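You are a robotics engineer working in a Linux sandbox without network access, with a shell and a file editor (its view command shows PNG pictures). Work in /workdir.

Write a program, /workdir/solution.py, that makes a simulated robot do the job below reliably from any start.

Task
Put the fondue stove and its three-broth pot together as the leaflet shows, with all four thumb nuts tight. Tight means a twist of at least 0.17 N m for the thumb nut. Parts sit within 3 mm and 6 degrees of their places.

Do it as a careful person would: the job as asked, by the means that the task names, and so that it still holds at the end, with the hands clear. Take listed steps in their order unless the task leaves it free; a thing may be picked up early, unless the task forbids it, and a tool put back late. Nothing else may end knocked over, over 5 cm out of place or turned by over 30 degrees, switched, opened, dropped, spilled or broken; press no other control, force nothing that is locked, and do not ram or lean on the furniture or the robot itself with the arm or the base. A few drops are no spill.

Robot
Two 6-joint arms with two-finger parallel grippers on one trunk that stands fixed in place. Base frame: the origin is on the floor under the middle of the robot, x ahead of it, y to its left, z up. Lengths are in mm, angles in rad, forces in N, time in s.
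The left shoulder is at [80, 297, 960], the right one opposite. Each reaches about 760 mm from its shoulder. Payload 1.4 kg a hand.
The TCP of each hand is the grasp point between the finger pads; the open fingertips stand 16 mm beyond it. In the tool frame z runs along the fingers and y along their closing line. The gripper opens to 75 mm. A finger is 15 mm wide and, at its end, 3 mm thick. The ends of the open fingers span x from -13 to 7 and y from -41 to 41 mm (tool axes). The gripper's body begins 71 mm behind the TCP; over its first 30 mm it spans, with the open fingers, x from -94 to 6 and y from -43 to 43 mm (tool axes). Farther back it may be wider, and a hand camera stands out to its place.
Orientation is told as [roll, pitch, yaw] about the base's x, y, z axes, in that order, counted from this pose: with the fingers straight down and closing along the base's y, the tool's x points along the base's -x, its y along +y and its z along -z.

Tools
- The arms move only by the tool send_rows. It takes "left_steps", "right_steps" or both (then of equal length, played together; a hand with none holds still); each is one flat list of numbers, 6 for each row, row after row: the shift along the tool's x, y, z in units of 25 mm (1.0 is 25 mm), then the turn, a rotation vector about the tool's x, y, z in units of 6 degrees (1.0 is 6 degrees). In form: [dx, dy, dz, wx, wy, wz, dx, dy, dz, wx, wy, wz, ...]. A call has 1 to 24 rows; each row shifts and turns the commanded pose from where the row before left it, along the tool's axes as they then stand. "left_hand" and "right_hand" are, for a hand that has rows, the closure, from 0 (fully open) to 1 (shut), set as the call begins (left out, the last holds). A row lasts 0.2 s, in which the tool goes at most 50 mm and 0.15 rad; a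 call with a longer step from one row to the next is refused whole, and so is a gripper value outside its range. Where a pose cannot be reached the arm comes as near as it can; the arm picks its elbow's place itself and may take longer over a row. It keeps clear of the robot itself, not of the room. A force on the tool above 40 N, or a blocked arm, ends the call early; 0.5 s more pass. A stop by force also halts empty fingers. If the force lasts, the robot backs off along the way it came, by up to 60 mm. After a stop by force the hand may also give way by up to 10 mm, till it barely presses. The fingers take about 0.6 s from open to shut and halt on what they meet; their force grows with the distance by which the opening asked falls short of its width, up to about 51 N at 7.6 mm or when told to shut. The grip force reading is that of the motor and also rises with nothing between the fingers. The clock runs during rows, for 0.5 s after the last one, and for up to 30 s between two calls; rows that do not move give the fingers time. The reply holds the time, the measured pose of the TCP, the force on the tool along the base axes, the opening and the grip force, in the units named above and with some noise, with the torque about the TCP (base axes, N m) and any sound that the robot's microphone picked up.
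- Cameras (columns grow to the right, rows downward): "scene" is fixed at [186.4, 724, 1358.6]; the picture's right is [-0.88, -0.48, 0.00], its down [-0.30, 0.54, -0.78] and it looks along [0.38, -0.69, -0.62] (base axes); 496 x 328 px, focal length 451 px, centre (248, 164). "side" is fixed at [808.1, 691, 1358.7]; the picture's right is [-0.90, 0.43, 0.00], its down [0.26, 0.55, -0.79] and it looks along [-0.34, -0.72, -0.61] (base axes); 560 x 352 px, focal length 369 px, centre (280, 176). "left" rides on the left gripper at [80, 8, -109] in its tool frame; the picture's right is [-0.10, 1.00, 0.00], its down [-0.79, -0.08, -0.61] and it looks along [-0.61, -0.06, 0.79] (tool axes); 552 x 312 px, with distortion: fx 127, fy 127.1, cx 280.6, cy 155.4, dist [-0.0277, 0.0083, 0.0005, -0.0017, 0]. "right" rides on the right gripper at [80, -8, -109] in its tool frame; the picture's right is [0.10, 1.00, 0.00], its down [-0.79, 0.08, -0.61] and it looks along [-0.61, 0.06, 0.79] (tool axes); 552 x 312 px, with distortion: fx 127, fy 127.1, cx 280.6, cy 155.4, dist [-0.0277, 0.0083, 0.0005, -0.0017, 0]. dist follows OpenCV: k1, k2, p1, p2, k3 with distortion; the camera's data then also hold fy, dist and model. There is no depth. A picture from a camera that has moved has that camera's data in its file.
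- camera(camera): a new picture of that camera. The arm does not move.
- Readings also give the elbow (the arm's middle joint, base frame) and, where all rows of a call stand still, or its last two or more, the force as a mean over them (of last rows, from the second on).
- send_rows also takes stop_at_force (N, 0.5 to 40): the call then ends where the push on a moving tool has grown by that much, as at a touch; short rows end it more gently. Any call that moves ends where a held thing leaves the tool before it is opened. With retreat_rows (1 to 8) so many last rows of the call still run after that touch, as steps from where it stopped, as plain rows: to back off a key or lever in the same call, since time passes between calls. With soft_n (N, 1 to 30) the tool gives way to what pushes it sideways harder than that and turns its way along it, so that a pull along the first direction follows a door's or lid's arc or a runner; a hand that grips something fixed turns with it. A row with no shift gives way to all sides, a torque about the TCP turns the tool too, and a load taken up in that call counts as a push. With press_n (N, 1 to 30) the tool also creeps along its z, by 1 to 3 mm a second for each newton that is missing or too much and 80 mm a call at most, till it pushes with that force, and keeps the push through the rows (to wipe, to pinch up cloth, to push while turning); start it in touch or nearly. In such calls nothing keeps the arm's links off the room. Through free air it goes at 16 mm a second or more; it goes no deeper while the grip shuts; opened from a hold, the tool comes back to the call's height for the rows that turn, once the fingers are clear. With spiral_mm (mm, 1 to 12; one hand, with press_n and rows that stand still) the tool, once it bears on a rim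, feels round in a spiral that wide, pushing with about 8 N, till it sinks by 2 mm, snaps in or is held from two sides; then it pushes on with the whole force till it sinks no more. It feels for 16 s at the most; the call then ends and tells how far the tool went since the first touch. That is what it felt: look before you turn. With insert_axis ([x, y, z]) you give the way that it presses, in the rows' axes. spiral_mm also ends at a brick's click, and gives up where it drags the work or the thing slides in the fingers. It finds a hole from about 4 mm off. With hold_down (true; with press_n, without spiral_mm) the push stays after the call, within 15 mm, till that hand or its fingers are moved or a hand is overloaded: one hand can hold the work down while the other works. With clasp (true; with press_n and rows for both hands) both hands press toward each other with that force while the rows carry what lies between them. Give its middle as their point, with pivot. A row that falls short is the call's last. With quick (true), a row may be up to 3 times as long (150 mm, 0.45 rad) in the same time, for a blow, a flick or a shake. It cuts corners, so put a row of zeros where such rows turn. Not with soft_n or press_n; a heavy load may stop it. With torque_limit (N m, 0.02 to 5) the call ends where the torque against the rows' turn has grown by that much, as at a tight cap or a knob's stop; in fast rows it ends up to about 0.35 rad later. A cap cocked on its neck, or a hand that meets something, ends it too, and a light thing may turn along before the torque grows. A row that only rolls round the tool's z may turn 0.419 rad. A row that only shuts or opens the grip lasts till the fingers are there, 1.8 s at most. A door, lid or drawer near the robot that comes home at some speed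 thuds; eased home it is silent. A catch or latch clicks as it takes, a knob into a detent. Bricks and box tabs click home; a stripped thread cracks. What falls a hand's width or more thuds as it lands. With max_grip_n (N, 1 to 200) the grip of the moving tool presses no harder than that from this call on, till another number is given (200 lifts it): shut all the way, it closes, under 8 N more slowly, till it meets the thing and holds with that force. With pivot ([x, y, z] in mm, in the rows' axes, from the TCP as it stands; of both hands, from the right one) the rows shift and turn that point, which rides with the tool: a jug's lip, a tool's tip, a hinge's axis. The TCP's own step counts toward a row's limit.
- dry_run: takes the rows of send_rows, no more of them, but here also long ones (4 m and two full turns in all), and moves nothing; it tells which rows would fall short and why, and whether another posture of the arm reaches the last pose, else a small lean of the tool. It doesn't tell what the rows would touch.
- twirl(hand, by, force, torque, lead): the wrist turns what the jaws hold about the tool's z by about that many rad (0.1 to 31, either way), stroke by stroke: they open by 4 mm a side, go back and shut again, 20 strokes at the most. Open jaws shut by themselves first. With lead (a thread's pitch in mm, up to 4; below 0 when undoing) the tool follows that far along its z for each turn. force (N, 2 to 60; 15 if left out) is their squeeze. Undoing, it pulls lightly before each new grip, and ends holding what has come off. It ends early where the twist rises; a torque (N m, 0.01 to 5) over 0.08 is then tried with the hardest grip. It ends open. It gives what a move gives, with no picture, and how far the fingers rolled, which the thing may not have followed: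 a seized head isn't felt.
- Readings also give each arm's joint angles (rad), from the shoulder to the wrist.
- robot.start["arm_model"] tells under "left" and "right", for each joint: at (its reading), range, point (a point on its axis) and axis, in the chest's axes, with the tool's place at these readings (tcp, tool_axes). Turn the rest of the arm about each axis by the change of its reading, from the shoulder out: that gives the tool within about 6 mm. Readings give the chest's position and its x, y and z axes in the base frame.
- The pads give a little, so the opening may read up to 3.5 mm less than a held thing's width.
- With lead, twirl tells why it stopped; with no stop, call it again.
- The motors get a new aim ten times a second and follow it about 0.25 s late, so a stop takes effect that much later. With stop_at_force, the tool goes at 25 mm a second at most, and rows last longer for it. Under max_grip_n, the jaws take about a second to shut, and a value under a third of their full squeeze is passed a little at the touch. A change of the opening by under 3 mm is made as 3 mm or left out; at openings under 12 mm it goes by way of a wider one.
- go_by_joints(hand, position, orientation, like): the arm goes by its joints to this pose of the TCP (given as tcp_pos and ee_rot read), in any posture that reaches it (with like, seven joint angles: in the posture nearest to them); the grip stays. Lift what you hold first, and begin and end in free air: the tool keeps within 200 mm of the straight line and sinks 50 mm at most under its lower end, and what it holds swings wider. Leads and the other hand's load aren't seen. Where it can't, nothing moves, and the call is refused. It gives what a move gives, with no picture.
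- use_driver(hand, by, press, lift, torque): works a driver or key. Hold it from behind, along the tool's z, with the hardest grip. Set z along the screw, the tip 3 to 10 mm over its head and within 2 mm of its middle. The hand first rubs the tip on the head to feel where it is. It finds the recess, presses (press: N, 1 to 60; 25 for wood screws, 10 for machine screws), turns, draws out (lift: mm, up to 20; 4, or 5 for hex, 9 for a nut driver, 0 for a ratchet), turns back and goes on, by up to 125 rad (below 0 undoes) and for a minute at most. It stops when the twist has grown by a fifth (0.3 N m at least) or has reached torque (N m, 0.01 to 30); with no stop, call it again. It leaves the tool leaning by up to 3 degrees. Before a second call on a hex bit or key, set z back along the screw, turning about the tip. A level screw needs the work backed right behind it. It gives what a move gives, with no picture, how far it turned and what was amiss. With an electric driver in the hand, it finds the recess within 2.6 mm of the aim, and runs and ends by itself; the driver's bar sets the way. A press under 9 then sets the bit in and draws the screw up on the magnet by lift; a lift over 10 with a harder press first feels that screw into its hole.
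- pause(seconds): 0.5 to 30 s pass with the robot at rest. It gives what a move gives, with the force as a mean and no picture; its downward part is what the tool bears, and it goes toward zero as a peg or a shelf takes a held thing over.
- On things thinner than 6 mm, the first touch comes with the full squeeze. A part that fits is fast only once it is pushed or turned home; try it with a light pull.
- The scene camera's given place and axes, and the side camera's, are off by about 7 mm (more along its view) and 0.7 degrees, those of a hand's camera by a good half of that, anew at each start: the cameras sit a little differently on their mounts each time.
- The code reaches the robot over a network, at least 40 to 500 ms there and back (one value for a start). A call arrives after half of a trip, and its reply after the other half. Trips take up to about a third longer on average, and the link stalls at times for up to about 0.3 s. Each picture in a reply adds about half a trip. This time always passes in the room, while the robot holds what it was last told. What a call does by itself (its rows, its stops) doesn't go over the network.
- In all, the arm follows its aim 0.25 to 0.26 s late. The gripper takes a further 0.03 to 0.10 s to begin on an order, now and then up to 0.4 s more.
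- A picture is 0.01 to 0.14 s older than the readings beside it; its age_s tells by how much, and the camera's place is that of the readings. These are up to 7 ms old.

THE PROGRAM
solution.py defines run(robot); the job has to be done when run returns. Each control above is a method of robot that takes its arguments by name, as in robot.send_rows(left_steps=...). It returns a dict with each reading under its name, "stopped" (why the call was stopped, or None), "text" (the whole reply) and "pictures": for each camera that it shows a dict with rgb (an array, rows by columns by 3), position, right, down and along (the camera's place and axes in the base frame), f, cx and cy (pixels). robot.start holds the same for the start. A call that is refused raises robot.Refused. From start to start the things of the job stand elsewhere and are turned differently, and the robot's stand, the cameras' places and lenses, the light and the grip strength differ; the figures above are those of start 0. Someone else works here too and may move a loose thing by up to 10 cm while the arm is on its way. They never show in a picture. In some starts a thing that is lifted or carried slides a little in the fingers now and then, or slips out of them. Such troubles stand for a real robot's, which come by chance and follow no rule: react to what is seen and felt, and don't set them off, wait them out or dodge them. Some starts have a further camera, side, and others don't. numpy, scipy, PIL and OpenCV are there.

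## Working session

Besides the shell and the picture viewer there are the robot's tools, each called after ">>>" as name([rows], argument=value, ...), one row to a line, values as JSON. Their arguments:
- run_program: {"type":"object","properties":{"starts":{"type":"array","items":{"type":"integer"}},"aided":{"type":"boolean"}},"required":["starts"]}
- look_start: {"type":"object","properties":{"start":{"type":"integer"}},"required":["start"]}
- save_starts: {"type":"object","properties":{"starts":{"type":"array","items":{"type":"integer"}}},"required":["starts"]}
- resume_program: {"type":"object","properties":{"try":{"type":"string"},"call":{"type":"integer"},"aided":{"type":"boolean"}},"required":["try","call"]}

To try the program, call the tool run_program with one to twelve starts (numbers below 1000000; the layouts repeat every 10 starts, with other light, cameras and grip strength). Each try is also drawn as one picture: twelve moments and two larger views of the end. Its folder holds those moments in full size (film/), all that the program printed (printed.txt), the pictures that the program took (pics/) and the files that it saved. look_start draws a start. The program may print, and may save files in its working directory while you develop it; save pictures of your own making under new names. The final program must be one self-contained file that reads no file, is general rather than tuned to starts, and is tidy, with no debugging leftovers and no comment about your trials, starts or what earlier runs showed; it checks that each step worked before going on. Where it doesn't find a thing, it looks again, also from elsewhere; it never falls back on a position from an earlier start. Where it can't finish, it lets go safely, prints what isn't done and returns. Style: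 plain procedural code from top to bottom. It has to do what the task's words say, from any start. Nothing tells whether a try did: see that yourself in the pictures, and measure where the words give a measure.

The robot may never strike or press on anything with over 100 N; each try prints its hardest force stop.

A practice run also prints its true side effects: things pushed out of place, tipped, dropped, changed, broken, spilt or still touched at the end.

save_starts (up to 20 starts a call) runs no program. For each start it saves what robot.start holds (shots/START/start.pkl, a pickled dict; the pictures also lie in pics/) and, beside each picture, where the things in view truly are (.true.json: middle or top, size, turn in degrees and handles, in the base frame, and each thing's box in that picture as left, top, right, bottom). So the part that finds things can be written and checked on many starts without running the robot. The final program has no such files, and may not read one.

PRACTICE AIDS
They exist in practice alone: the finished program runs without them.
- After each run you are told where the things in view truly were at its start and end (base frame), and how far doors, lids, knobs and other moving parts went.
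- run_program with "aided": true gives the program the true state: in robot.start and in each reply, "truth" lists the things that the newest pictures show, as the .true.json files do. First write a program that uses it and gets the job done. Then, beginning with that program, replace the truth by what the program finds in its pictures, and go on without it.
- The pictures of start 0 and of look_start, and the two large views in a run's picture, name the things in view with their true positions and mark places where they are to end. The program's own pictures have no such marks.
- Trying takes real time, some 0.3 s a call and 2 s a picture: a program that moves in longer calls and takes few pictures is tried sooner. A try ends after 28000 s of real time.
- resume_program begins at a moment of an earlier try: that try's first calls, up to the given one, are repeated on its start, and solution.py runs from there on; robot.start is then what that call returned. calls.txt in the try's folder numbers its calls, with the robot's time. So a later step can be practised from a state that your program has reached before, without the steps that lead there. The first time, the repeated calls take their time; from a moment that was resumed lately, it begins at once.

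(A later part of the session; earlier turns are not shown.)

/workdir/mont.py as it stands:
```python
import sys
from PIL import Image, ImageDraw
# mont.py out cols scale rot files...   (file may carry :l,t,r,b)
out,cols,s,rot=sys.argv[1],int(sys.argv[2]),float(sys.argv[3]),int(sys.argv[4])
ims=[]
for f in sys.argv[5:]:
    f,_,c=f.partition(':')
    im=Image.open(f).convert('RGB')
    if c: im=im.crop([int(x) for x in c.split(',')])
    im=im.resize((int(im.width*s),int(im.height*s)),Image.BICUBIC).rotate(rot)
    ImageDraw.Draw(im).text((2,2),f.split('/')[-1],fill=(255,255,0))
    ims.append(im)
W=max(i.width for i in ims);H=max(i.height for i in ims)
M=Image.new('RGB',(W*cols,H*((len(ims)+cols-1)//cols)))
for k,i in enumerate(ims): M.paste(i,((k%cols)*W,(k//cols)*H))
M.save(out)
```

```bash
cd /workdir; cat src/a_math.py src/b0_solids.py src/c_see.py
```

```text
import cv2
import numpy as np
from scipy import ndimage
from scipy.spatial import ConvexHull
from scipy.spatial.transform import Rotation

# ---------------------------------------------------------------- frames

DEG = np.pi / 180
UP = np.array([0.0, 0.0, 1.0])
TABLE = 740.0
FINGERS_DOWN = np.diag([-1.0, 1.0, -1.0])


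def rot(vector):
    return cv2.Rodrigues(np.asarray(vector, float))[0]


def rotvec(matrix):
    return Rotation.from_matrix(matrix[:3, :3]).as_rotvec()


def frame(position=(0, 0, 0), axes=None):
    pose = np.eye(4)
    pose[:3, 3] = position
    if axes is not None:
        pose[:3, :3] = axes
    return pose


def upright(x, y, z, yaw=0.0):
    return frame((x, y, z), rot(UP * yaw))


def inv(pose):
    return frame(-pose[:3, :3].T @ pose[:3, 3], pose[:3, :3].T)


def apply(pose, points):
    return np.asarray(points, float) @ pose[:3, :3].T + pose[:3, 3]


def nudged(pose, step):
    """The pose shifted by step[:3] and turned about its own origin by step[3:], in base axes."""
    return frame(pose[:3, 3] + step[:3], rot(step[3:]) @ pose[:3, :3])


def gap(pose, other):
    """The step that nudges other onto pose."""
    return np.r_[pose[:3, 3] - other[:3, 3], rotvec(pose[:3, :3] @ other[:3, :3].T)]


def shifted(pose, shift):
    return frame(pose[:3, 3] + shift, pose[:3, :3])


def yaw_of(pose):
    return np.arctan2(pose[1, 0] - pose[0, 1], pose[0, 0] + pose[1, 1])


def lean_of(pose):
    return np.arccos(np.clip(pose[2, 2], -1, 1))


def wrap(angle, period=2 * np.pi):
    return (angle + period / 2) % period - period / 2


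def norm(vectors):
    return np.linalg.norm(vectors, axis=-1)


def unit(vectors):
    return vectors / np.maximum(norm(vectors), 1e-9)[..., None]


def heading(angle):
    return np.stack([np.cos(angle), np.sin(angle), np.zeros_like(angle, float)], -1)

# ---------------------------------------------------------------- shapes

COLOURS = {"unknown": None, "blind": None, "mirror": None, "rod": None, "table": (160, 160, 155),
           "black": (30, 30, 30), "finger": (40, 40, 40), "slate": (80, 84, 90), "recess": (72, 76, 82),
           "steel": (112, 112, 124), "dim": (78, 78, 86), "blue": (20, 70, 140), "paste": (70, 150, 210),
           "brass": (125, 90, 20), "wood": (140, 88, 48), "hole": (45, 32, 18), "red": (115, 25, 22),
           "cream": (140, 132, 105)}
LOOK = {name: k for k, name in enumerate(COLOURS)}
VAGUE = np.array([colour is None for colour in COLOURS.values()])


def lathe(profile, looks, at=(0, 0)):
    """A turned solid: its profile of (radius, height) runs outward below and upward outside."""
    profile = np.array(profile, float)
    low, high = profile[:, 1].min(), profile[:, 1].max()
    at = np.array([at[0], at[1], 0.0])
    circles = profile[:-1] if np.all(profile[0] == profile[-1]) else profile
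    return {"profile": profile, "at": at, "circles": circles[circles[:, 0] > 0],
            "looks": np.array([LOOK[name] for name in looks]),
            "middle": at + UP * (low + high) / 2, "reach": np.hypot(profile[:, 0].max(), (high - low) / 2)}


def block(corners, look):
    """A convex solid round its corners."""
    corners = np.array(corners, float)
    hull = ConvexHull(corners)
    edges = [corners[np.delete(face, j)] for k, face in enumerate(hull.simplices)
             for j, other in enumerate(hull.neighbors[k])
             if other > k and hull.equations[k, :3] @ hull.equations[other, :3] < 0.9999]
    middle = corners.mean(0)
    return {"planes": np.unique(hull.equations.round(6), axis=0), "edges": edges, "corners": corners,
            "looks": np.array([LOOK[look]]), "middle": middle, "reach": norm(corners - middle).max()}


def slab(middle, half, look, yaw=0.0):
    signs = np.array([(x, y, z) for x in (-1, 1) for y in (-1, 1) for z in (-1, 1)])
    return block(apply(upright(*middle, yaw), signs * half), look)

# ---------------------------------------------------------------- pictures


def make_view(picture):
    """A picture with its camera's data, and its colours as brightness and two hues."""
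    rgb = np.asarray(picture["rgb"], np.float32)
    axes = np.column_stack([picture["right"], picture["down"], picture["along"]])
    u, _, vt = np.linalg.svd(axes)
    pose = frame(picture["position"], u @ vt)
    soft = cv2.GaussianBlur(rgb, (0, 0), 2)
    plain = (soft.max(2) < 1.35 * soft.min(2)) & (soft.mean(2) > np.median(soft.mean(2))) & (soft.max(2) < 245)
    cast = np.median(soft[plain] / soft[plain].mean(1, keepdims=True), 0) if plain.sum() > 500 else np.ones(3)
    rgb = (rgb / cast).astype(np.float32)
    return {"pose": pose, "told": pose.copy(), "rgb": rgb, "tones": cv2.GaussianBlur(tones(rgb), (0, 0), 0.6),
            "focal": np.array([picture["f"], picture.get("fy", picture["f"])]),
            "centre": np.array([picture["cx"], picture["cy"]]) - 0.5,
            "dist": np.array(picture.get("dist", np.zeros(5)), float),
            "size": np.array(rgb.shape[1::-1]), "blinds": []}


def tones(rgb):
    red, green, blue = np.moveaxis(np.asarray(rgb, np.float32), -1, 0)
    return np.stack([(red + green + blue) / 3, 1.2 * (red - green), 0.6 * (red + green) - 1.2 * blue], -1)


def distort(view, flat):
    k1, k2, p1, p2, k3 = view["dist"]
    x, y = flat[..., 0], flat[..., 1]
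    r2 = np.minimum(x * x + y * y, 8.0)
    gain = 1 + r2 * (k1 + r2 * (k2 + r2 * k3))
    return np.stack([x * gain + 2 * p1 * x * y + p2 * (r2 + 2 * x * x),
                     y * gain + p1 * (r2 + 2 * y * y) + 2 * p2 * x * y], -1)


def project(view, points, pose=None):
    """The pixels of points; what lies behind the camera lands far outside the picture."""
    local = apply(inv(view["pose"] if pose is None else pose), points)
    pixels = distort(view, local[..., :2] / np.maximum(local[..., 2:], 1.0)) * view["focal"] + view["centre"]
    return np.where(local[..., 2:] > 5, pixels, -1e4)


def rays(view, pixels):
    seen = (np.asarray(pixels, float) - view["centre"]) / view["focal"]
    flat = seen.copy()
    for _ in range(12):
        flat += 0.6 * (seen - distort(view, flat))
    return unit(np.concatenate([flat, np.ones_like(flat[..., :1])], -1)) @ view["pose"][:3, :3].T


def within(view, pixels, margin=2.0):
    return np.all((pixels >= margin) & (pixels <= view["size"] - 1 - margin), -1)


def sample(image, pixels):
    shape = pixels.shape[:-1]
    spots = [pixels[..., 1].ravel(), pixels[..., 0].ravel()]
    if image.ndim == 2:
        return ndimage.map_coordinates(image, spots, order=1, mode="nearest").reshape(shape)
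    return np.stack([sample(image[..., k], pixels) for k in range(image.shape[2])], -1)


# ---------------------------------------------------------------- what a camera should see


def hit_lathe(solid, origin, directions):
    o = origin - solid["at"]
    r0, z0 = solid["profile"][:-1].T
    r1, z1 = solid["profile"][1:].T
    dx, dy, dz = directions.T[:, :, None]
    level = np.abs(z1 - z0) < 1e-6
    slope = (r1 - r0) / np.where(level, 1.0, z1 - z0)
    radius = r0 + slope * (o[2] - z0)
    a = dx * dx + dy * dy - (slope * dz) ** 2
    b = o[0] * dx + o[1] * dy - radius * slope * dz
    root = np.sqrt(b * b - a * (o[0] ** 2 + o[1] ** 2 - radius ** 2))
    best = np.full(a.shape, np.inf)
    for t in ((-b - root) / a, (-b + root) / a):
        z = o[2] + t * dz
        best = np.where(~level & (t > 1) & (t < best) & ((z - z0) * (z - z1) <= 0), t, best)
    t = (z0 - o[2]) / dz
    r = np.hypot(o[0] + t * dx, o[1] + t * dy)
    best = np.where(level & (t > 1) & ((r - r0) * (r - r1) <= 0), t, best)
    return best.min(1), solid["looks"][best.argmin(1)]


def hit_block(solid, origin, directions):
    normals, offsets = solid["planes"][:, :3], solid["planes"][:, 3]
    closing = directions @ normals.T
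    t = -(normals @ origin + offsets) / closing
    enter = np.where(closing < 0, t, -np.inf).max(1)
    leave = np.where(closing >= 0, t, np.inf).min(1)
    return np.where((enter < leave) & (enter > 1), enter, np.inf), np.full(len(t), solid["looks"][0])


def trace(things, origin, directions):
    """For each ray: how far it goes, the look of what it meets, and which thing that is (-1 for none)."""
    with np.errstate(all="ignore"):
        depth = np.where(directions[:, 2] < -1e-3, (TABLE - 0.3 - origin[2]) / directions[:, 2], np.inf)
        look = np.where(depth < 900, LOOK["table"], LOOK["unknown"])
        owner = np.full(len(directions), -1)
        for k, thing in enumerate(things):
            o, d = apply(inv(thing["pose"]), origin), directions @ thing["pose"][:3, :3]
            for solid in thing["shape"]:
                towards = solid["middle"] - o
                near = np.flatnonzero(towards @ towards - np.maximum(d @ towards, 0) ** 2 < solid["reach"] ** 2)
                if len(near):
                    t, looks = (hit_lathe if "profile" in solid else hit_block)(solid, o, d[near])
                    first = t < depth[near]
                    near = near[first]
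                    depth[near], look[near], owner[near] = t[first], looks[first], k
    return depth, look, owner


def outline(shape, eye, spacing):
    """Points, with their tangents, on all lines of a shape that may show as edges to an eye in its frame."""
    points, tangents = [], []

    def add_line(a, b):
        count = int(np.clip(round(norm(b - a) / spacing), 1, 40))
        points.append(a + np.outer((np.arange(count) + 0.5) / count, b - a))
        tangents.append(np.tile(unit(b - a), (count, 1)))

    for solid in shape:
        if "profile" not in solid:
            for a, b in solid["edges"]:
                add_line(a, b)
            continue
        o = eye - solid["at"]
        for radius, z in solid["circles"]:
            count = int(np.clip(2 * np.pi * radius / spacing, 10, 100))
            angles = np.arange(count) * 2 * np.pi / count
            points.append(solid["at"] + radius * heading(angles) + UP * z)
            tangents.append(heading(angles + np.pi / 2))
        for (r0, z0), (r1, z1) in zip(solid["profile"][:-1], solid["profile"][1:]):
            if z1 - z0 > 1.5:
                cosine = (r0 + (r1 - r0) / (z1 - z0) * (o[2] - z0)) / max(np.hypot(o[0], o[1]), 1e-6)
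                for side in (-1, 1) if abs(cosine) < 1 else ():
                    out = heading(np.arctan2(o[1], o[0]) + side * np.arccos(cosine))
                    add_line(solid["at"] + r0 * out + UP * z0, solid["at"] + r1 * out + UP * z1)
    return np.concatenate(points), np.concatenate(tangents)


def expected_edges(view, things, wanted, pixel_step=2.5):
    """The edges of the wanted things that the view should show, with the change of colour across each."""
    eye, axis = view["pose"][:3, 3], view["pose"][:3, 2]
    local, world, ahead, index = [], [], [], []
    for k in wanted:
        pose = things[k]["pose"]
        spacing = pixel_step * max((pose[:3, 3] - eye) @ axis, 70) / view["focal"][0]
        points, tangents = outline(things[k]["shape"], apply(inv(pose), eye), spacing)
        local.append(points)
        world.append(apply(pose, points))
        ahead.append(tangents @ pose[:3, :3].T)
        index.append(np.full(len(points), k))
    local, world, ahead, index = map(np.concatenate, (local, world, ahead, index))
    pixels = project(view, world)
    keep = within(view, pixels, 4)
    local, world, ahead, index, pixels = (a[keep] for a in (local, world, ahead, index, pixels))
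    along = unit(project(view, world + 0.01 * ahead) - pixels)
    across = unit(np.cross(world - eye, ahead))
    normals = np.stack([-along[:, 1], along[:, 0]], 1)
    scale = np.sum((project(view, world + 0.01 * across) - pixels) * normals, 1) / 0.01
    scale = np.where(np.abs(scale) < 1e-3, 1e-3, scale)
    offsets = np.array([-1.8, -0.01, 0.01, 1.8]) / scale[:, None]
    directions = unit((world - eye)[:, None] + offsets[..., None] * across[:, None])
    depth, look, owner = (a.reshape(-1, 4) for a in
                          trace(list(things) + view["blinds"], eye, directions.reshape(-1, 3)))
    behind = depth[:, 1:3] - norm(world - eye)[:, None]
    visible = (behind.min(1) > -3) & np.any((behind < 3) & (owner[:, 1:3] == index[:, None]), 1)
    visible &= (look[:, 1] != look[:, 2]) & np.all(look != LOOK["blind"], 1)
    change = TONES[look[:, 2]] - TONES[look[:, 1]]
    vague = VAGUE[look[:, 1]] | VAGUE[look[:, 2]]
    visible &= vague | (norm(change) > 15)
    edges = {"local": local, "world": world, "thing": index, "pixel": pixels, "normal": normals,
             "change": unit(change), "vague": vague, "looks": look[:, 1:3],
             "clear": (look[:, 0] == look[:, 1]) & (look[:, 2] == look[:, 3])}
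    return {key: value[visible] for key, value in edges.items()}


def edge_strength(view, edges, pixels, step=0.75):
    """How well the picture shows each expected edge at the given pixels (edges by trials by 2)."""
    normals = edges["normal"][:, None]
    low, high = sample(view["tones"], pixels - step * normals), sample(view["tones"], pixels + step * normals)
    change = (high - low) / (25 + (high[..., :1] + low[..., :1]).mean(1, keepdims=True) / 2)
    signed = np.sum(change * edges["change"][:, None], -1)
    return np.where(edges["vague"][:, None], 0.7 * norm(change), signed)


def match_edges(view, edges, reach):
    """Looks across each expected edge for the real one; gives where it is and how much that counts."""
    shifts = np.arange(-reach - 0.5, reach + 0.75, 0.5)
    normals = edges["normal"][:, None]
    along = normals[..., ::-1] * [1, -1]
    line = edges["pixel"][:, None] + shifts[:, None] * normals
    strength = sum(edge_strength(view, edges, line + k * along) for k in (-0.8, 0.8)) / 2
    left, middle, right = strength[:, :-2], strength[:, 1:-1], strength[:, 2:]
    peaks = np.where((middle >= left) & (middle > right), np.clip(middle, 0, None), 0)
    best = np.argmax(np.sqrt(peaks) * np.exp(-0.5 * (shifts[1:-1] / reach) ** 2 * 2), 1)
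    rows = np.arange(len(best))
    a, b, c = left[rows, best], middle[rows, best], right[rows, best]
    shift = shifts[1:-1][best] + 0.25 * (a - c) / np.minimum(a - 2 * b + c, -1e-6)
    weight = np.clip((peaks[rows, best] - 0.025) / 0.15, 0, 1)
    weight *= np.where(edges["clear"], 1.0, 0.4) * np.where(edges["vague"], 0.5, 1.0)
    return edges["pixel"] + np.clip(shift, -reach, reach)[:, None] * edges["normal"], weight
```

```bash
cd /workdir; cat kin.py exp_lib.py dev.py dev_shapes0.py devba.py
```

```text
import numpy as np
from scipy.spatial.transform import Rotation as Rot
R0=np.diag([-1.,1.,-1.])
def rotv(v): return Rot.from_rotvec(v).as_matrix()
def rpy2R(e): return Rot.from_euler('xyz',e).as_matrix()@R0
def R2rpy(R): return Rot.from_matrix(R@R0).as_euler('xyz')
J=[0,1,3,4,5,6]
def make_arm(start,h):
    m=start['arm_model'][h]
    A=np.array(start['chest axes']).T; c=np.array(start['chest position'])
    ax=np.array(m['axis'])[J]; ax/=np.linalg.norm(ax,axis=1)[:,None]
    U,_,Vt=np.linalg.svd(np.array(m['tool_axes']).T)
    return dict(at=np.array(m['at'])[J],lo=np.array(m['range'])[J,0],hi=np.array(m['range'])[J,1],
      pt=np.array(m['point'])[J]+[0,0,960],ax=ax,p=np.array(m['tcp'])+[0,0,960],R=U@Vt)
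def fk(a,q,jac=False):
    R=np.eye(3);t=np.zeros(3);P=[];W=[]
    for i in range(6):
        P.append(R@a['pt'][i]+t);W.append(R@a['ax'][i])
        Ri=rotv(a['ax'][i]*(q[i]-a['at'][i]))
        t=t+R@(a['pt'][i]-Ri@a['pt'][i]);R=R@Ri
    p=R@a['p']+t;Rt=R@a['R']
    if jac:
        P=np.array(P);W=np.array(W)
        return p,Rt,np.vstack([np.cross(W,p-P).T,W.T]),P
    return p,Rt
def ik(a,p,R,q0,n=60):
    q=np.array(q0,float)
    for _ in range(n):
        pp,RR,Jm,_=fk(a,q,True)
        e=np.r_[p-pp,200*Rot.from_matrix(R@RR.T).as_rotvec()]
        if np.linalg.norm(e)<0.01: break
        Jm=Jm*np.array([1,1,1,200,200,200])[:,None]
        d=np.linalg.solve(Jm.T@Jm+100*np.eye(6),Jm.T@e)
        d*=min(1,0.3/np.abs(d).max())
        q=np.clip(q+d,a['lo'],a['hi'])
    return q,np.linalg.norm(e)
import numpy as np, pickle, time
from scipy.spatial.transform import Rotation as Rot
np.set_printoptions(precision=3,suppress=True,linewidth=170)
R0=np.diag([-1.,1.,-1.])
def rotv(v): return Rot.from_rotvec(v).as_matrix()
def rpy2R(e): return Rot.from_euler('xyz',e).as_matrix()@R0
def R2rpy(R): return Rot.from_matrix(R@R0).as_euler('xyz')
def ori(yaw,tilt,spin=0):
    return rotv([0,0,np.radians(yaw)])@rotv([0,-np.radians(tilt),0])@R0@rotv([0,0,np.radians(spin)])
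S={}
LOG=[]
def init(robot):
    S['robot']=robot;S['r']=robot.start
    for h in('left','right'): S[h]=meas(h)
    LOG.append(('start',{},robot.start))
def meas(h): return np.array(S['r'][h+'_tcp_pos']),rpy2R(S['r'][h+'_ee_rot'])
def call(name,**k):
    r=getattr(S['robot'],name)(**k)
    if name!='dry_run' and 'left_tcp_pos' in r: S['r']=r
    LOG.append((name,k,r))
    return r
def rows(p0,Ra,p1,Rb,step=40,astep=0.13):
    w=Rot.from_matrix(Ra.T@Rb).as_rotvec()
    n=max(1,int(np.ceil(max(np.linalg.norm(p1-p0)/step,np.linalg.norm(w)/astep))))
    out=[];R=Ra
    for i in range(n):
        out.append(np.r_[R.T@(p1-p0)/n/25,w/n/np.radians(6)]);R=R@rotv(w/n)
    return out
def move(h,p,R=None,step=40,tail=0,**k):
    p0,Ra=S[h];p=np.array(p,float)
    if R is None:R=Ra
    rs=rows(p0,Ra,p,R,step)+[np.zeros(6)]*tail
    for i in range(0,len(rs),24):
        r=call('send_rows',**{h+'_steps':[float(x) for x in np.ravel(rs[i:i+24])]},**k)
    S[h]=(p,R)
    pm,Rm=meas(h)
    print(h,'t',r['t'],'cmd',p,'err',pm-p,np.degrees(Rot.from_matrix(Rm@R.T).as_rotvec()),'F',r[h+'_ft_force'],'w',r[h+'_gripper_width'],r['stopped'],list(r.get('pictures',{})))
    return r
def save():
    pickle.dump(LOG,open('log.pkl','wb'))
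import pickle,glob,json,sys,time
for f in ['src/a_math.py','src/b0_solids.py','src/c_see.py']: exec(compile(open(f).read(),f,'exec'))
TONES=tones([c or (0,0,0) for c in COLOURS.values()])
np.set_printoptions(precision=2,suppress=True,linewidth=170)
NAMES={'steel drip dish':'dish','black burner cup':'cup','blue fuel tin':'tin','brass flame cover':'cover','snuffer lid':'snuffer','wooden leg':'leg','black support ring':'ring','red enamel pot':'pot','three-way divider':'divider','splash guard':'guard','thumb nut':'nut'}
def truth(i):
    T={}
    for f in sorted(glob.glob(f'shots/{i%10}/pics/*.true.json')+glob.glob(f'shots/{i%10+10}/pics/*.true.json')):
        for t in json.load(open(f))['things']: T[(t['name'],tuple(t['centre']))]=t
    return [(NAMES[t['name']],t['centre'][0],t['centre'][1],t['yaw']) for t in T.values()]
def draw(view,edges=None,s=3,found=None,w=None,flip=True):
    im=cv2.resize(np.clip(view['rgb'],0,255).astype(np.uint8)[...,::-1],None,fx=s,fy=s,interpolation=cv2.INTER_CUBIC)
    if edges is not None:
        for p in edges['pixel']: cv2.circle(im,tuple(int(round(x*16)) for x in (p+.5)*s-.5),16,(0,255,0),-1,cv2.LINE_AA,4)
    if found is not None:
        for p,ww in zip(found,w):
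            if ww>.1: cv2.circle(im,tuple(int(round(x*16)) for x in (p+.5)*s-.5),12,(255,0,255),-1,cv2.LINE_AA,4)
    return im[::-1,::-1].copy() if flip and view['focal'][0]<200 else im
def logpics(path):
    L=pickle.load(open(path,'rb'));out=[];last=None
    for name,k,r in L:
        if 'left_tcp_pos' in r: last=r
        for c,p in r.get('pictures',{}).items(): out.append((c,p,last))
    return L,out
def tcp(r,h): return frame(r[h+'_tcp_pos'],Rotation.from_euler('xyz',r[h+'_ee_rot']).as_matrix()@FINGERS_DOWN)
# parametric shapes for the offline geometry fit
G=dict(bw=87.5,bh=16,rr=44,rd=3,rod=67,rodr=3,rodh=118,
 ro=75,ri=58,lug=12,lugh=4.5,
 d_ro=47,d_ri=43,d_rb=42,d_r2=32,d_r1=30,d_h2=8,d_f=3,
 c_ro=29,c_ri=26,c_f=3,c_h=28,t_r=25,t_h=38,t_p=21,v_r=29,v_h=19,v_i=13,s_r=25,s_t=2,s_k=7,s_h=22,
 l_r=11,l_h=80,l_i=5,n_r=12.5,n_h=13,n_i=3,
 p_r=70,p_ri=67,p_rb=64,p_h=90,p_hz=70,p_ht=8,p_hw=15,
 dv_h=76,dv_k=7,dv_l=66,g_r=72,g_z=6,g_ri=42,g_rc=46,g_zc=14,g_h=23)
def shapes(G):
    g=type('g',(),G)
    corners=[(g.rod*a,g.rod*b) for a in(-1,1) for b in(-1,1)]
    S={}
    S['base']=[slab((0,0,g.bh/2),(g.bw,g.bw,g.bh/2),'slate'),lathe([(g.rr,g.bh+.05),(0,g.bh+.05)],['recess'])]+[lathe([(g.rodr,g.bh),(g.rodr,g.rodh),(0,g.rodh)],['rod']*2,c) for c in corners]
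    S['ring']=[lathe([(g.ri,0),(g.ro,0),(g.ro,10),(g.ri,10),(g.ri,0)],['black']*4)]+[lathe([(g.lugh,0),(g.lug,0),(g.lug,10),(g.lugh,10),(g.lugh,0)],['black']*4,c) for c in corners]+[slab((c[0]*.84,c[1]*.84,5),(7,7,5),'black',np.arctan2(c[1],c[0])) for c in corners]
    S['dish']=[lathe([(0,0),(g.d_rb,0),(g.d_ro,20),(g.d_ri,20),(g.d_rb-3,g.d_f),(g.d_r2,g.d_f),(g.d_r2,g.d_h2),(g.d_r1,g.d_h2),(g.d_r1,g.d_f),(0,g.d_f)],['mirror','mirror','steel','dim','dim','dim','steel','dim','dim'])]
    S['cup']=[lathe([(0,0),(g.c_ro,0),(g.c_ro,g.c_h),(g.c_ri,g.c_h),(g.c_ri,g.c_f),(0,g.c_f)],['black']*5)]
    S['tin']=[lathe([(0,0),(g.t_r,0),(g.t_r,g.t_h),(g.t_p,g.t_h),(0,g.t_h)],['blue','blue','blue','paste'])]
    S['cover']=[lathe([(g.v_r-3,0),(g.v_r,0),(g.v_r,g.v_h),(g.v_i,g.v_h),(g.v_i,g.v_h-3),(g.v_r-3,g.v_h-3),(g.v_r-3,0)],['brass']*6)]
    S['snuffer']=[lathe([(0,0),(g.s_r,0),(g.s_r,g.s_t),(g.s_k,g.s_t),(g.s_k,g.s_h),(0,g.s_h)],['steel']*3+['black']*2)]
    S['leg']=[lathe([(g.l_i,0),(g.l_r,0),(g.l_r,g.l_h),(g.l_i,g.l_h),(g.l_i,0)],['wood']*3+['hole'])]
    S['nut']=[lathe([(g.n_i,0),(g.n_r,0),(g.n_r,g.n_h),(g.n_i,g.n_h),(g.n_i,0)],['brass']*3+['hole'])]
    S['pot']=[lathe([(0,0),(g.p_rb,0),(g.p_r,g.p_h),(g.p_ri,g.p_h),(g.p_rb-3,4),(0,4)],['red','red','red','cream','cream'])]+[slab((s*85,0,g.p_hz),(15,g.p_hw,g.p_ht/2),'black') for s in(-1,1)]
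    S['divider']=[lathe([(0,g.dv_h),(g.dv_k,g.dv_h),(g.dv_k,96),(0,96)],['black']*3)]+[slab(heading(a)*g.dv_l/2+UP*g.dv_h/2,(g.dv_l/2,1,g.dv_h/2),'mirror',a) for a in np.radians([90,210,330])]
    S['guard']=[lathe([(g.g_r-8,0),(g.g_r,g.g_z),(g.g_rc,g.g_zc),(g.g_rc,g.g_h),(g.g_ri,g.g_h),(g.g_ri,g.g_zc-3),(g.g_r-8,0)],['dim','steel','mirror','steel','mirror','dim'])]
    return S
from scipy.spatial import cKDTree
def hand_blind(w,grow=4):
    g=grow;S=[]
    for s in(-1,1):
        f=lambda pts:[(x,s*(w/2+y),z) for x,y,z in pts]
        S.append(block(f([(7+g,-g,16+g),(1-g,-g,16+g),(7+g,2+g,16+g),(1-g,2+g,16+g),(7+g,-g,-60),(-80,-g,-60),(7+g,25+g,-60),(-80,10+g,-60),(-42-g,-g,-27+g)]),'blind'))
    S.append(slab((-43,0,-66),(50+g,max(w/2+25,43)+g,6+g),'blind'))
    S.append(slab((-44,0,-86),(50+g,43+g,15),'blind'))
    S.append(slab((-43,0,-150),(30+g,30+g,50),'blind'))
    return S
def jac(v,e):
    P=e['world'];g=np.stack([np.sum((project(v,P+0.01*np.eye(3)[i])-e['pixel'])*e['normal'],1)/0.01 for i in range(3)],1)
    return g
def coarse(v,things,wanted,span=5,step=1.0):
    e=expected_edges(v,things,wanted,5)
    m=e['clear']&~e['vague'];e={k:x[m] for k,x in e.items()}
    best=(-1,None);a=np.arange(-span,span+.1,step)*DEG
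    for x in a:
        ws=np.array([(x,y,z) for y in a for z in a])
        px=np.stack([project(v,e['world'],nudged(v['pose'],np.r_[0,0,0,w])) for w in ws],1)
        sc=np.clip(edge_strength(v,e,px,2.0),0,.4).sum(0);k=sc.argmax()
        if sc[k]>best[0]: best=(sc[k],ws[k])
    v['pose']=nudged(v['pose'],np.r_[0,0,0,best[1]])
def ba(views,things,G,gfree,reaches,shapes=None,tsig=None,verbose=True):
    nv,nt=len(views),len(things);N=6*nv+6*nt+len(gfree)
    for t in things: t.setdefault('prior',t['pose'].copy())
    G0=dict(G)
    for reach in reaches:
        S=shapes(G)
        for t in things: t['shape']=S[t['kind']]
        dS=[shapes({**G,k:G[k]+1e-4}) for k in gfree]
        A=np.zeros((N,N));b=np.zeros(N);st=[]
        for i,v in enumerate(views):
            wanted=[k for k,t in enumerate(things) if t.get('use',True)]
            e=expected_edges(v,things,wanted)
            if len(e['pixel'])==0: continue
            f,w=match_edges(v,e,reach);g=jac(v,e)
            r=np.sum((f-e['pixel'])*e['normal'],1)
            v['e'],v['f'],v['w'],v['r']=e,f,w,r
            J=np.zeros((len(r),N))
            J[:,6*i:6*i+6]=-np.c_[g,np.cross(e['world']-v['pose'][:3,3],g)]
            eye=v['pose'][:3,3]
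            for k,t in enumerate(things):
                m=e['thing']==k
                if not m.any(): continue
                J[m,6*nv+6*k:6*nv+6*k+6]=np.c_[g[m],np.cross(e['world'][m]-t['pose'][:3,3],g[m])]
                if gfree:
                    sp=2.5*max((t['pose'][:3,3]-eye)@v['pose'][:3,2],70)/v['focal'][0];o=apply(inv(t['pose']),eye)
                    p0=outline(t['shape'],o,sp)[0];idx=cKDTree(p0).query(e['local'][m])[1]
                    for j,Sj in enumerate(dS):
                        if t['kind'] not in OWN.get(gfree[j],[t['kind']]): continue
                        p1=outline(Sj[t['kind']],o,sp)[0]
                        if len(p1)!=len(p0): continue
                        d=(p1[idx]-p0[idx])/1e-4;d[norm(d)>20]=0
                        J[m,6*nv+6*nt+j]=np.sum(d@t['pose'][:3,:3].T*g[m],1)
            ww=w/(1+(r/(0.25*reach))**2)/0.7**2
            A+=J.T@(J*ww[:,None]);b+=J.T@(ww*r);st.append(np.sum(w*np.minimum(abs(r),1.5))/w.sum())
        sig=[];dev=[]
        for v in views: sig+=[15]*3+[4*DEG]*3;dev.append(gap(v['told'],v['pose']))
        for t in things: sig+=t.get('sig',[.3,.3,.01,1e-4,1e-4,.3*DEG]);dev.append(gap(t['prior'],t['pose']))
        sig+=[2.]*len(gfree);dev.append(np.zeros(len(gfree)))
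        W=1/np.array(sig)**2;d=np.linalg.solve(A+np.diag(W),b+W*np.concatenate(dev))
        for i,v in enumerate(views): v['pose']=nudged(v['pose'],d[6*i:6*i+6])
        for k,t in enumerate(things): t['pose']=nudged(t['pose'],d[6*nv+6*k:6*nv+6*k+6])
        for j,k in enumerate(gfree): G[k]+=d[6*nv+6*nt+j]
        if verbose: print(reach,np.mean(st).round(3),end='; ')
    sd=np.sqrt(np.diag(np.linalg.inv(A+np.diag(W))))[6*nv+6*nt:]
    if gfree: print('\n',{k:(round(float(G[k]),2),round(float(s),2)) for k,s in zip(gfree,sd)})
def owners(G,shapes):
    S=shapes(G);O={}
    for k in G:
        S1=shapes({**G,k:G[k]+1e-3});O[k]=[]
        for n in S:
            a,b=(outline(x[n],np.array([200,30,200.]),5)[0] for x in(S,S1))
            if a.shape!=b.shape or abs(a-b).max()>1e-7: O[k].append(n)
    return O
```

```bash
cd /workdir; cat e3.py; cat runs/005_start9/printed.txt | tail -60; python mont.py v/m.png 2 1.6 0 runs/005_start9/pics/000_scene.png runs/005_start9/pics/067_scene.png runs/005_start9/pics/092_scene.png runs/005_start9/pics/101_scene.png
```

```text
def run(robot):
    init(robot)
    h='right';a=make_arm(robot.start,h)
    def qm(): return np.array(S['r'][h+'_joint angles'])[J]
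    def goq(q,tail=1):
        p,R=fk(a,q);p0,Ra=S[h]
        rs=rows(p0,Ra,p,R)+[np.zeros(6)]*tail
        r=call('send_rows',right_steps=[float(x) for x in np.ravel(rs)]);S[h]=(p,R)
        pm,Rm=meas(h);qq,_=ik(a,pm,Rm,qm())
        return qq
    try:
        move('left',[330,350,1000],ori(0,10))
        move(h,[400,-250,1000],ori(0,20))
        move(h,[640,-250,930],ori(10,50),tail=2)
        q0,_=ik(a,*S[h],qm())
        for k in [0,0,0,.3,.6,.9,1.2,1.5,1.8,2.1,2.4,2.7,3,3,3,2.7,2.4,2.1,1.8,1.5,1.2,.9,.6,.3,0,-.3,-.6,-.9,-1.2,-.9,-.6,-.3,0,.3,.6,.9,1.2,1.5]:
            sg=np.array([.4,.6,.6,1,1,1])
            q=goq(q0+np.radians(k)*sg)
            print('ID',k,np.degrees(q-q0),np.degrees(q0+np.radians(k)*sg-q))
        r=call('pause',seconds=5);print('ID pause',np.degrees(ik(a,*meas(h),qm())[0]-q0))
        move(h,[620,-250,830],ori(5,70),tail=2)
        for z in range(820,765,-5): move(h,[620,-250,z],tail=1)
        call('camera',camera='scene');call('camera',camera=h)
        move(h,[620,-250,830])
        move(h,[600,-250,780],ori(5,35),right_hand=1.0,tail=2)
        for z in range(770,715,-5): move(h,[600,-250,z],tail=1)
        move(h,[600,-250,800],right_hand=0.4)
        move(h,[600,-250,920])
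        move(h,[433,-172,920],ori(25,15))
        move(h,[433,-172,815],tail=2);call('camera',camera=h)
        move(h,[433,-172,815],right_hand=1.0,tail=4);call('camera',camera='scene')
        for i in range(7):
            move(h,S[h][0]+[0,-8,0],tail=1)
        call('camera',camera='scene');call('camera',camera=h)
        move(h,[433,-172,815])
        move(h,[433,-172,815],right_hand=0.0,tail=3)
        move(h,[433,-172,950])
    finally: save()
ID 1.5 [0.82  1.124 1.033 2.128 2.107 1.979] [-0.22  -0.224 -0.133 -0.628 -0.607 -0.479]
ID 1.2 [0.641 0.941 0.875 2.03  1.69  1.552] [-0.161 -0.221 -0.155 -0.83  -0.49  -0.352]
ID 0.9 [0.443 0.902 0.356 1.921 1.268 1.209] [-0.083 -0.362  0.184 -1.021 -0.368 -0.309]
ID 0.6 [0.327 0.785 0.084 1.809 0.949 0.962] [-0.087 -0.425  0.276 -1.209 -0.349 -0.362]
ID 0.3 [0.206 0.396 0.137 1.013 0.728 0.678] [-0.086 -0.216  0.043 -0.713 -0.428 -0.378]
ID 0 [-0.027  0.237  0.22   0.603  0.222  0.293] [ 0.027 -0.237 -0.22  -0.603 -0.222 -0.293]
ID -0.3 [-0.009  0.158 -0.245  0.793  0.328  0.33 ] [-0.111 -0.338  0.065 -1.093 -0.628 -0.63 ]
ID -0.6 [-0.137 -0.268 -0.126 -0.031  0.029 -0.106] [-0.103 -0.092 -0.234 -0.569 -0.629 -0.494]
ID -0.9 [-0.311 -0.218 -0.481 -0.146 -0.562 -0.433] [-0.049 -0.322 -0.059 -0.754 -0.338 -0.467]
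ID -1.2 [-0.376 -0.252 -0.876 -0.151 -0.914 -0.648] [-0.104 -0.468  0.156 -1.049 -0.286 -0.552]
ID -0.9 [-0.249 -0.373 -0.657 -0.433 -0.76  -0.586] [-0.111 -0.167  0.117 -0.467 -0.14  -0.314]
ID -0.6 [-0.289 -0.362 -0.198 -0.382 -0.776 -0.591] [ 0.049  0.002 -0.162 -0.218  0.176 -0.009]
ID -0.3 [-0.194 -0.307  0.228 -0.296 -0.657 -0.585] [ 0.074  0.127 -0.408 -0.004  0.357  0.285]
ID 0 [-0.111 -0.286  0.241 -0.334 -0.593 -0.531] [ 0.111  0.286 -0.241  0.334  0.593  0.531]
ID 0.3 [ 0.058 -0.258  0.221 -0.154 -0.028 -0.331] [ 0.062  0.438 -0.041  0.454  0.328  0.631]
ID 0.6 [ 0.267 -0.059  0.395  0.243  0.494 -0.003] [-0.027  0.419 -0.035  0.357  0.106  0.603]
ID 0.9 [0.172 0.119 0.464 0.581 0.392 0.228] [0.188 0.421 0.076 0.319 0.508 0.672]
ID 1.2 [0.45  0.367 0.49  0.908 0.924 0.674] [0.03  0.353 0.23  0.292 0.276 0.526]
ID 1.5 [0.557 0.469 1.097 1.114 0.998 0.689] [ 0.043  0.431 -0.197  0.386  0.502  0.811]
ID pause [0.59  0.526 1.027 1.125 1.022 0.712]
right t 62.3 cmd [ 620. -250.  830.] err [-1.4  0.6  1.5] [-0.313  0.357  0.435] F [0.2, 0.5, 1.0] w 75.0 None []
right t 63.5 cmd [ 620. -250.  820.] err [-1.9  0.3  0.4] [-0.338  0.584  0.55 ] F [-1.7, -1.1, 1.9] w 75.0 None []
right t 64.8 cmd [ 620. -250.  815.] err [-1.9  0.5  1.1] [-0.326  0.47   0.55 ] F [-0.6, -0.2, 2.2] w 75.0 None []
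right t 66.0 cmd [ 620. -250.  810.] err [-1.2  0.6  1.7] [-0.335  0.182  0.442] F [-2.8, -0.6, 2.1] w 75.0 None []
right t 67.2 cmd [ 620. -250.  805.] err [0.9 1.  6. ] [-0.249 -0.616  0.554] F [-2.4, -0.1, 4.1] w 74.8 None []
right t 68.5 cmd [ 620. -250.  800.] err [ 3.5  0.7 10.4] [-0.213 -1.822  0.337] F [-3.3, 0.6, 4.5] w 74.8 None []
right t 69.7 cmd [ 620. -250.  795.] err [ 5.7  1.5 15.5] [-0.197 -3.031  0.354] F [-3.3, -0.7, 5.8] w 74.8 None []
right t 71.0 cmd [ 620. -250.  790.] err [ 8.6  1.8 20.4] [-0.205 -4.13   0.488] F [-3.8, -0.1, 7.0] w 74.8 None []
right t 72.2 cmd [ 620. -250.  785.] err [11.1  1.9 25.1] [-0.248 -5.351  0.63 ] F [-3.1, 0.9, 8.2] w 74.8 None []
right t 73.5 cmd [ 620. -250.  780.] err [12.8  3.2 29. ] [-0.216 -6.272  0.581] F [-4.1, 1.4, 9.1] w 74.8 None []
right t 74.7 cmd [ 620. -250.  775.] err [13.6  4.6 32.8] [-0.114 -6.841  1.093] F [-6.5, 2.7, 13.6] w 74.8 None []
right t 76.5 cmd [ 620. -250.  770.] err [16.   4.8 42.1] [-0.325 -7.865  1.089] F [0.5, 0.5, 2.9] w 75.0 stopped in row 2 (right hand): the arm was blocked (hand on something outside); the commanded pose is now the measured one []
right t 78.8 cmd [ 620. -250.  830.] err [10.   4.9 40.6] [-0.28  -8.383  1.205] F [2.5, 0.2, -0.7] w 75.0 None []
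right t 81.0 cmd [ 600. -250.  780.] err [14.4  4.8 36. ] [-0.071 -7.333  1.536] F [-4.4, -0.5, 0.7] w 0.0 None []
right t 82.3 cmd [ 600. -250.  770.] err [11.8  3.9 34.1] [-0.167 -6.133  1.467] F [-2.8, -1.1, 0.7] w 0.0 None []
right t 83.5 cmd [ 600. -250.  765.] err [12.5  4.3 33.7] [-0.158 -6.19   1.524] F [-3.1, -0.6, 1.7] w 0.0 None []
right t 84.8 cmd [ 600. -250.  760.] err [13.7  4.4 35. ] [-0.142 -6.361  1.465] F [-0.5, 0.3, 0.9] w 0.0 None []
right t 86.0 cmd [ 600. -250.  755.] err [14.1  4.4 35. ] [-0.084 -6.47   1.5  ] F [-0.4, -0.4, 1.5] w 0.0 None []
right t 87.3 cmd [ 600. -250.  750.] err [13.9  4.2 34. ] [-0.122 -6.128  1.502] F [-4.3, -0.6, 0.3] w 0.0 None []
right t 88.5 cmd [ 600. -250.  745.] err [14.3  3.6 34. ] [-0.122 -6.128  1.502] F [-4.5, -0.3, 1.7] w 0.0 None []
right t 89.8 cmd [ 600. -250.  740.] err [15.   3.7 33.8] [-0.128 -6.128  1.388] F [-4.0, -0.6, 1.3] w 0.0 None []
right t 91.0 cmd [ 600. -250.  735.] err [15.9  4.2 33.7] [-0.122 -6.128  1.502] F [-4.3, -0.8, 2.0] w 0.0 None []
right t 92.3 cmd [ 600. -250.  730.] err [16.2  4.1 33.5] [-0.128 -6.071  1.503] F [-3.5, 0.6, 1.5] w 0.0 None []
right t 93.5 cmd [ 600. -250.  725.] err [17.   3.6 33.9] [-0.128 -6.128  1.388] F [-3.8, 0.9, 1.5] w 0.0 None []
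right t 94.8 cmd [ 600. -250.  720.] err [16.7  4.4 34.8] [-0.135 -6.014  1.503] F [-4.4, 0.3, 3.8] w 0.0 None []
right t 96.0 cmd [ 600. -250.  800.] err [16.1  4.8 34.5] [ 0.11  -8.292  1.371] F [1.3, -0.1, -0.8] w 45.1 None []
right t 97.5 cmd [ 600. -250.  920.] err [ 3.5  5.6 34.5] [-0.003 -8.652  1.567] F [-0.2, 0.2, -0.6] w 45.1 None []
right t 99.4 cmd [ 433. -172.  920.] err [-0.6  2.9 12.5] [ 0.774 -7.267  0.481] F [2.0, 1.2, -0.6] w 45.1 None []
right t 101.2 cmd [ 433. -172.  815.] err [ 7.5  2.2 15. ] [ 0.113 -6.383  0.663] F [-0.4, -0.2, 0.8] w 45.1 None []
right t 104.0 cmd [ 433. -172.  815.] err [ 5.3  5.  13.3] [ 0.988 -5.958  0.809] F [-4.9, 1.1, 0.0] w 5.7 None []
right t 105.7 cmd [ 433. -180.  815.] err [ 5.1 10.2 13.4] [ 1.664 -5.885  0.732] F [-1.2, 7.8, 3.4] w 5.7 None []
right t 107.0 cmd [ 433. -188.  815.] err [ 4.3 10.  13.2] [ 1.625 -5.779  0.962] F [-0.2, 8.0, 2.6] w 5.7 None []
right t 108.2 cmd [ 433. -196.  815.] err [ 4.1  8.5 13.2] [ 1.318 -5.612  1.181] F [0.5, 5.8, 1.4] w 5.7 None []
right t 109.4 cmd [ 433. -204.  815.] err [ 4.   8.5 12.9] [ 1.349 -5.662  1.294] F [0.7, 6.2, 3.3] w 5.7 None []
right t 110.7 cmd [ 433. -212.  815.] err [ 4.5  7.6 13.1] [ 1.087 -5.728  1.379] F [-0.1, 6.4, 2.3] w 5.7 None []
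right t 111.9 cmd [ 433. -220.  815.] err [ 5.1  7.8 12.9] [ 1.168 -5.881  1.491] F [-0.7, 6.1, -0.3] w 5.7 None []
right t 113.1 cmd [ 433. -228.  815.] err [ 5.9  9.1 12.6] [ 1.411 -6.016  1.427] F [1.5, 7.8, -0.4] w 5.7 None []
right t 115.4 cmd [ 433. -172.  815.] err [  1.2 -17.9  14. ] [-3.814 -5.043  1.233] F [-2.5, -13.6, 6.6] w 6.6 None []
right t 117.7 cmd [ 433. -172.  815.] err [ 7.3 -1.5 13.8] [-0.739 -6.512  1.478] F [-2.5, -0.5, 0.6] w 75.0 None []
right t 119.3 cmd [ 433. -172.  950.] err [ 0.2  1.5 10.7] [ 0.167 -8.3    1.413] F [-0.7, -0.1, -1.6] w 75.0 None []
```

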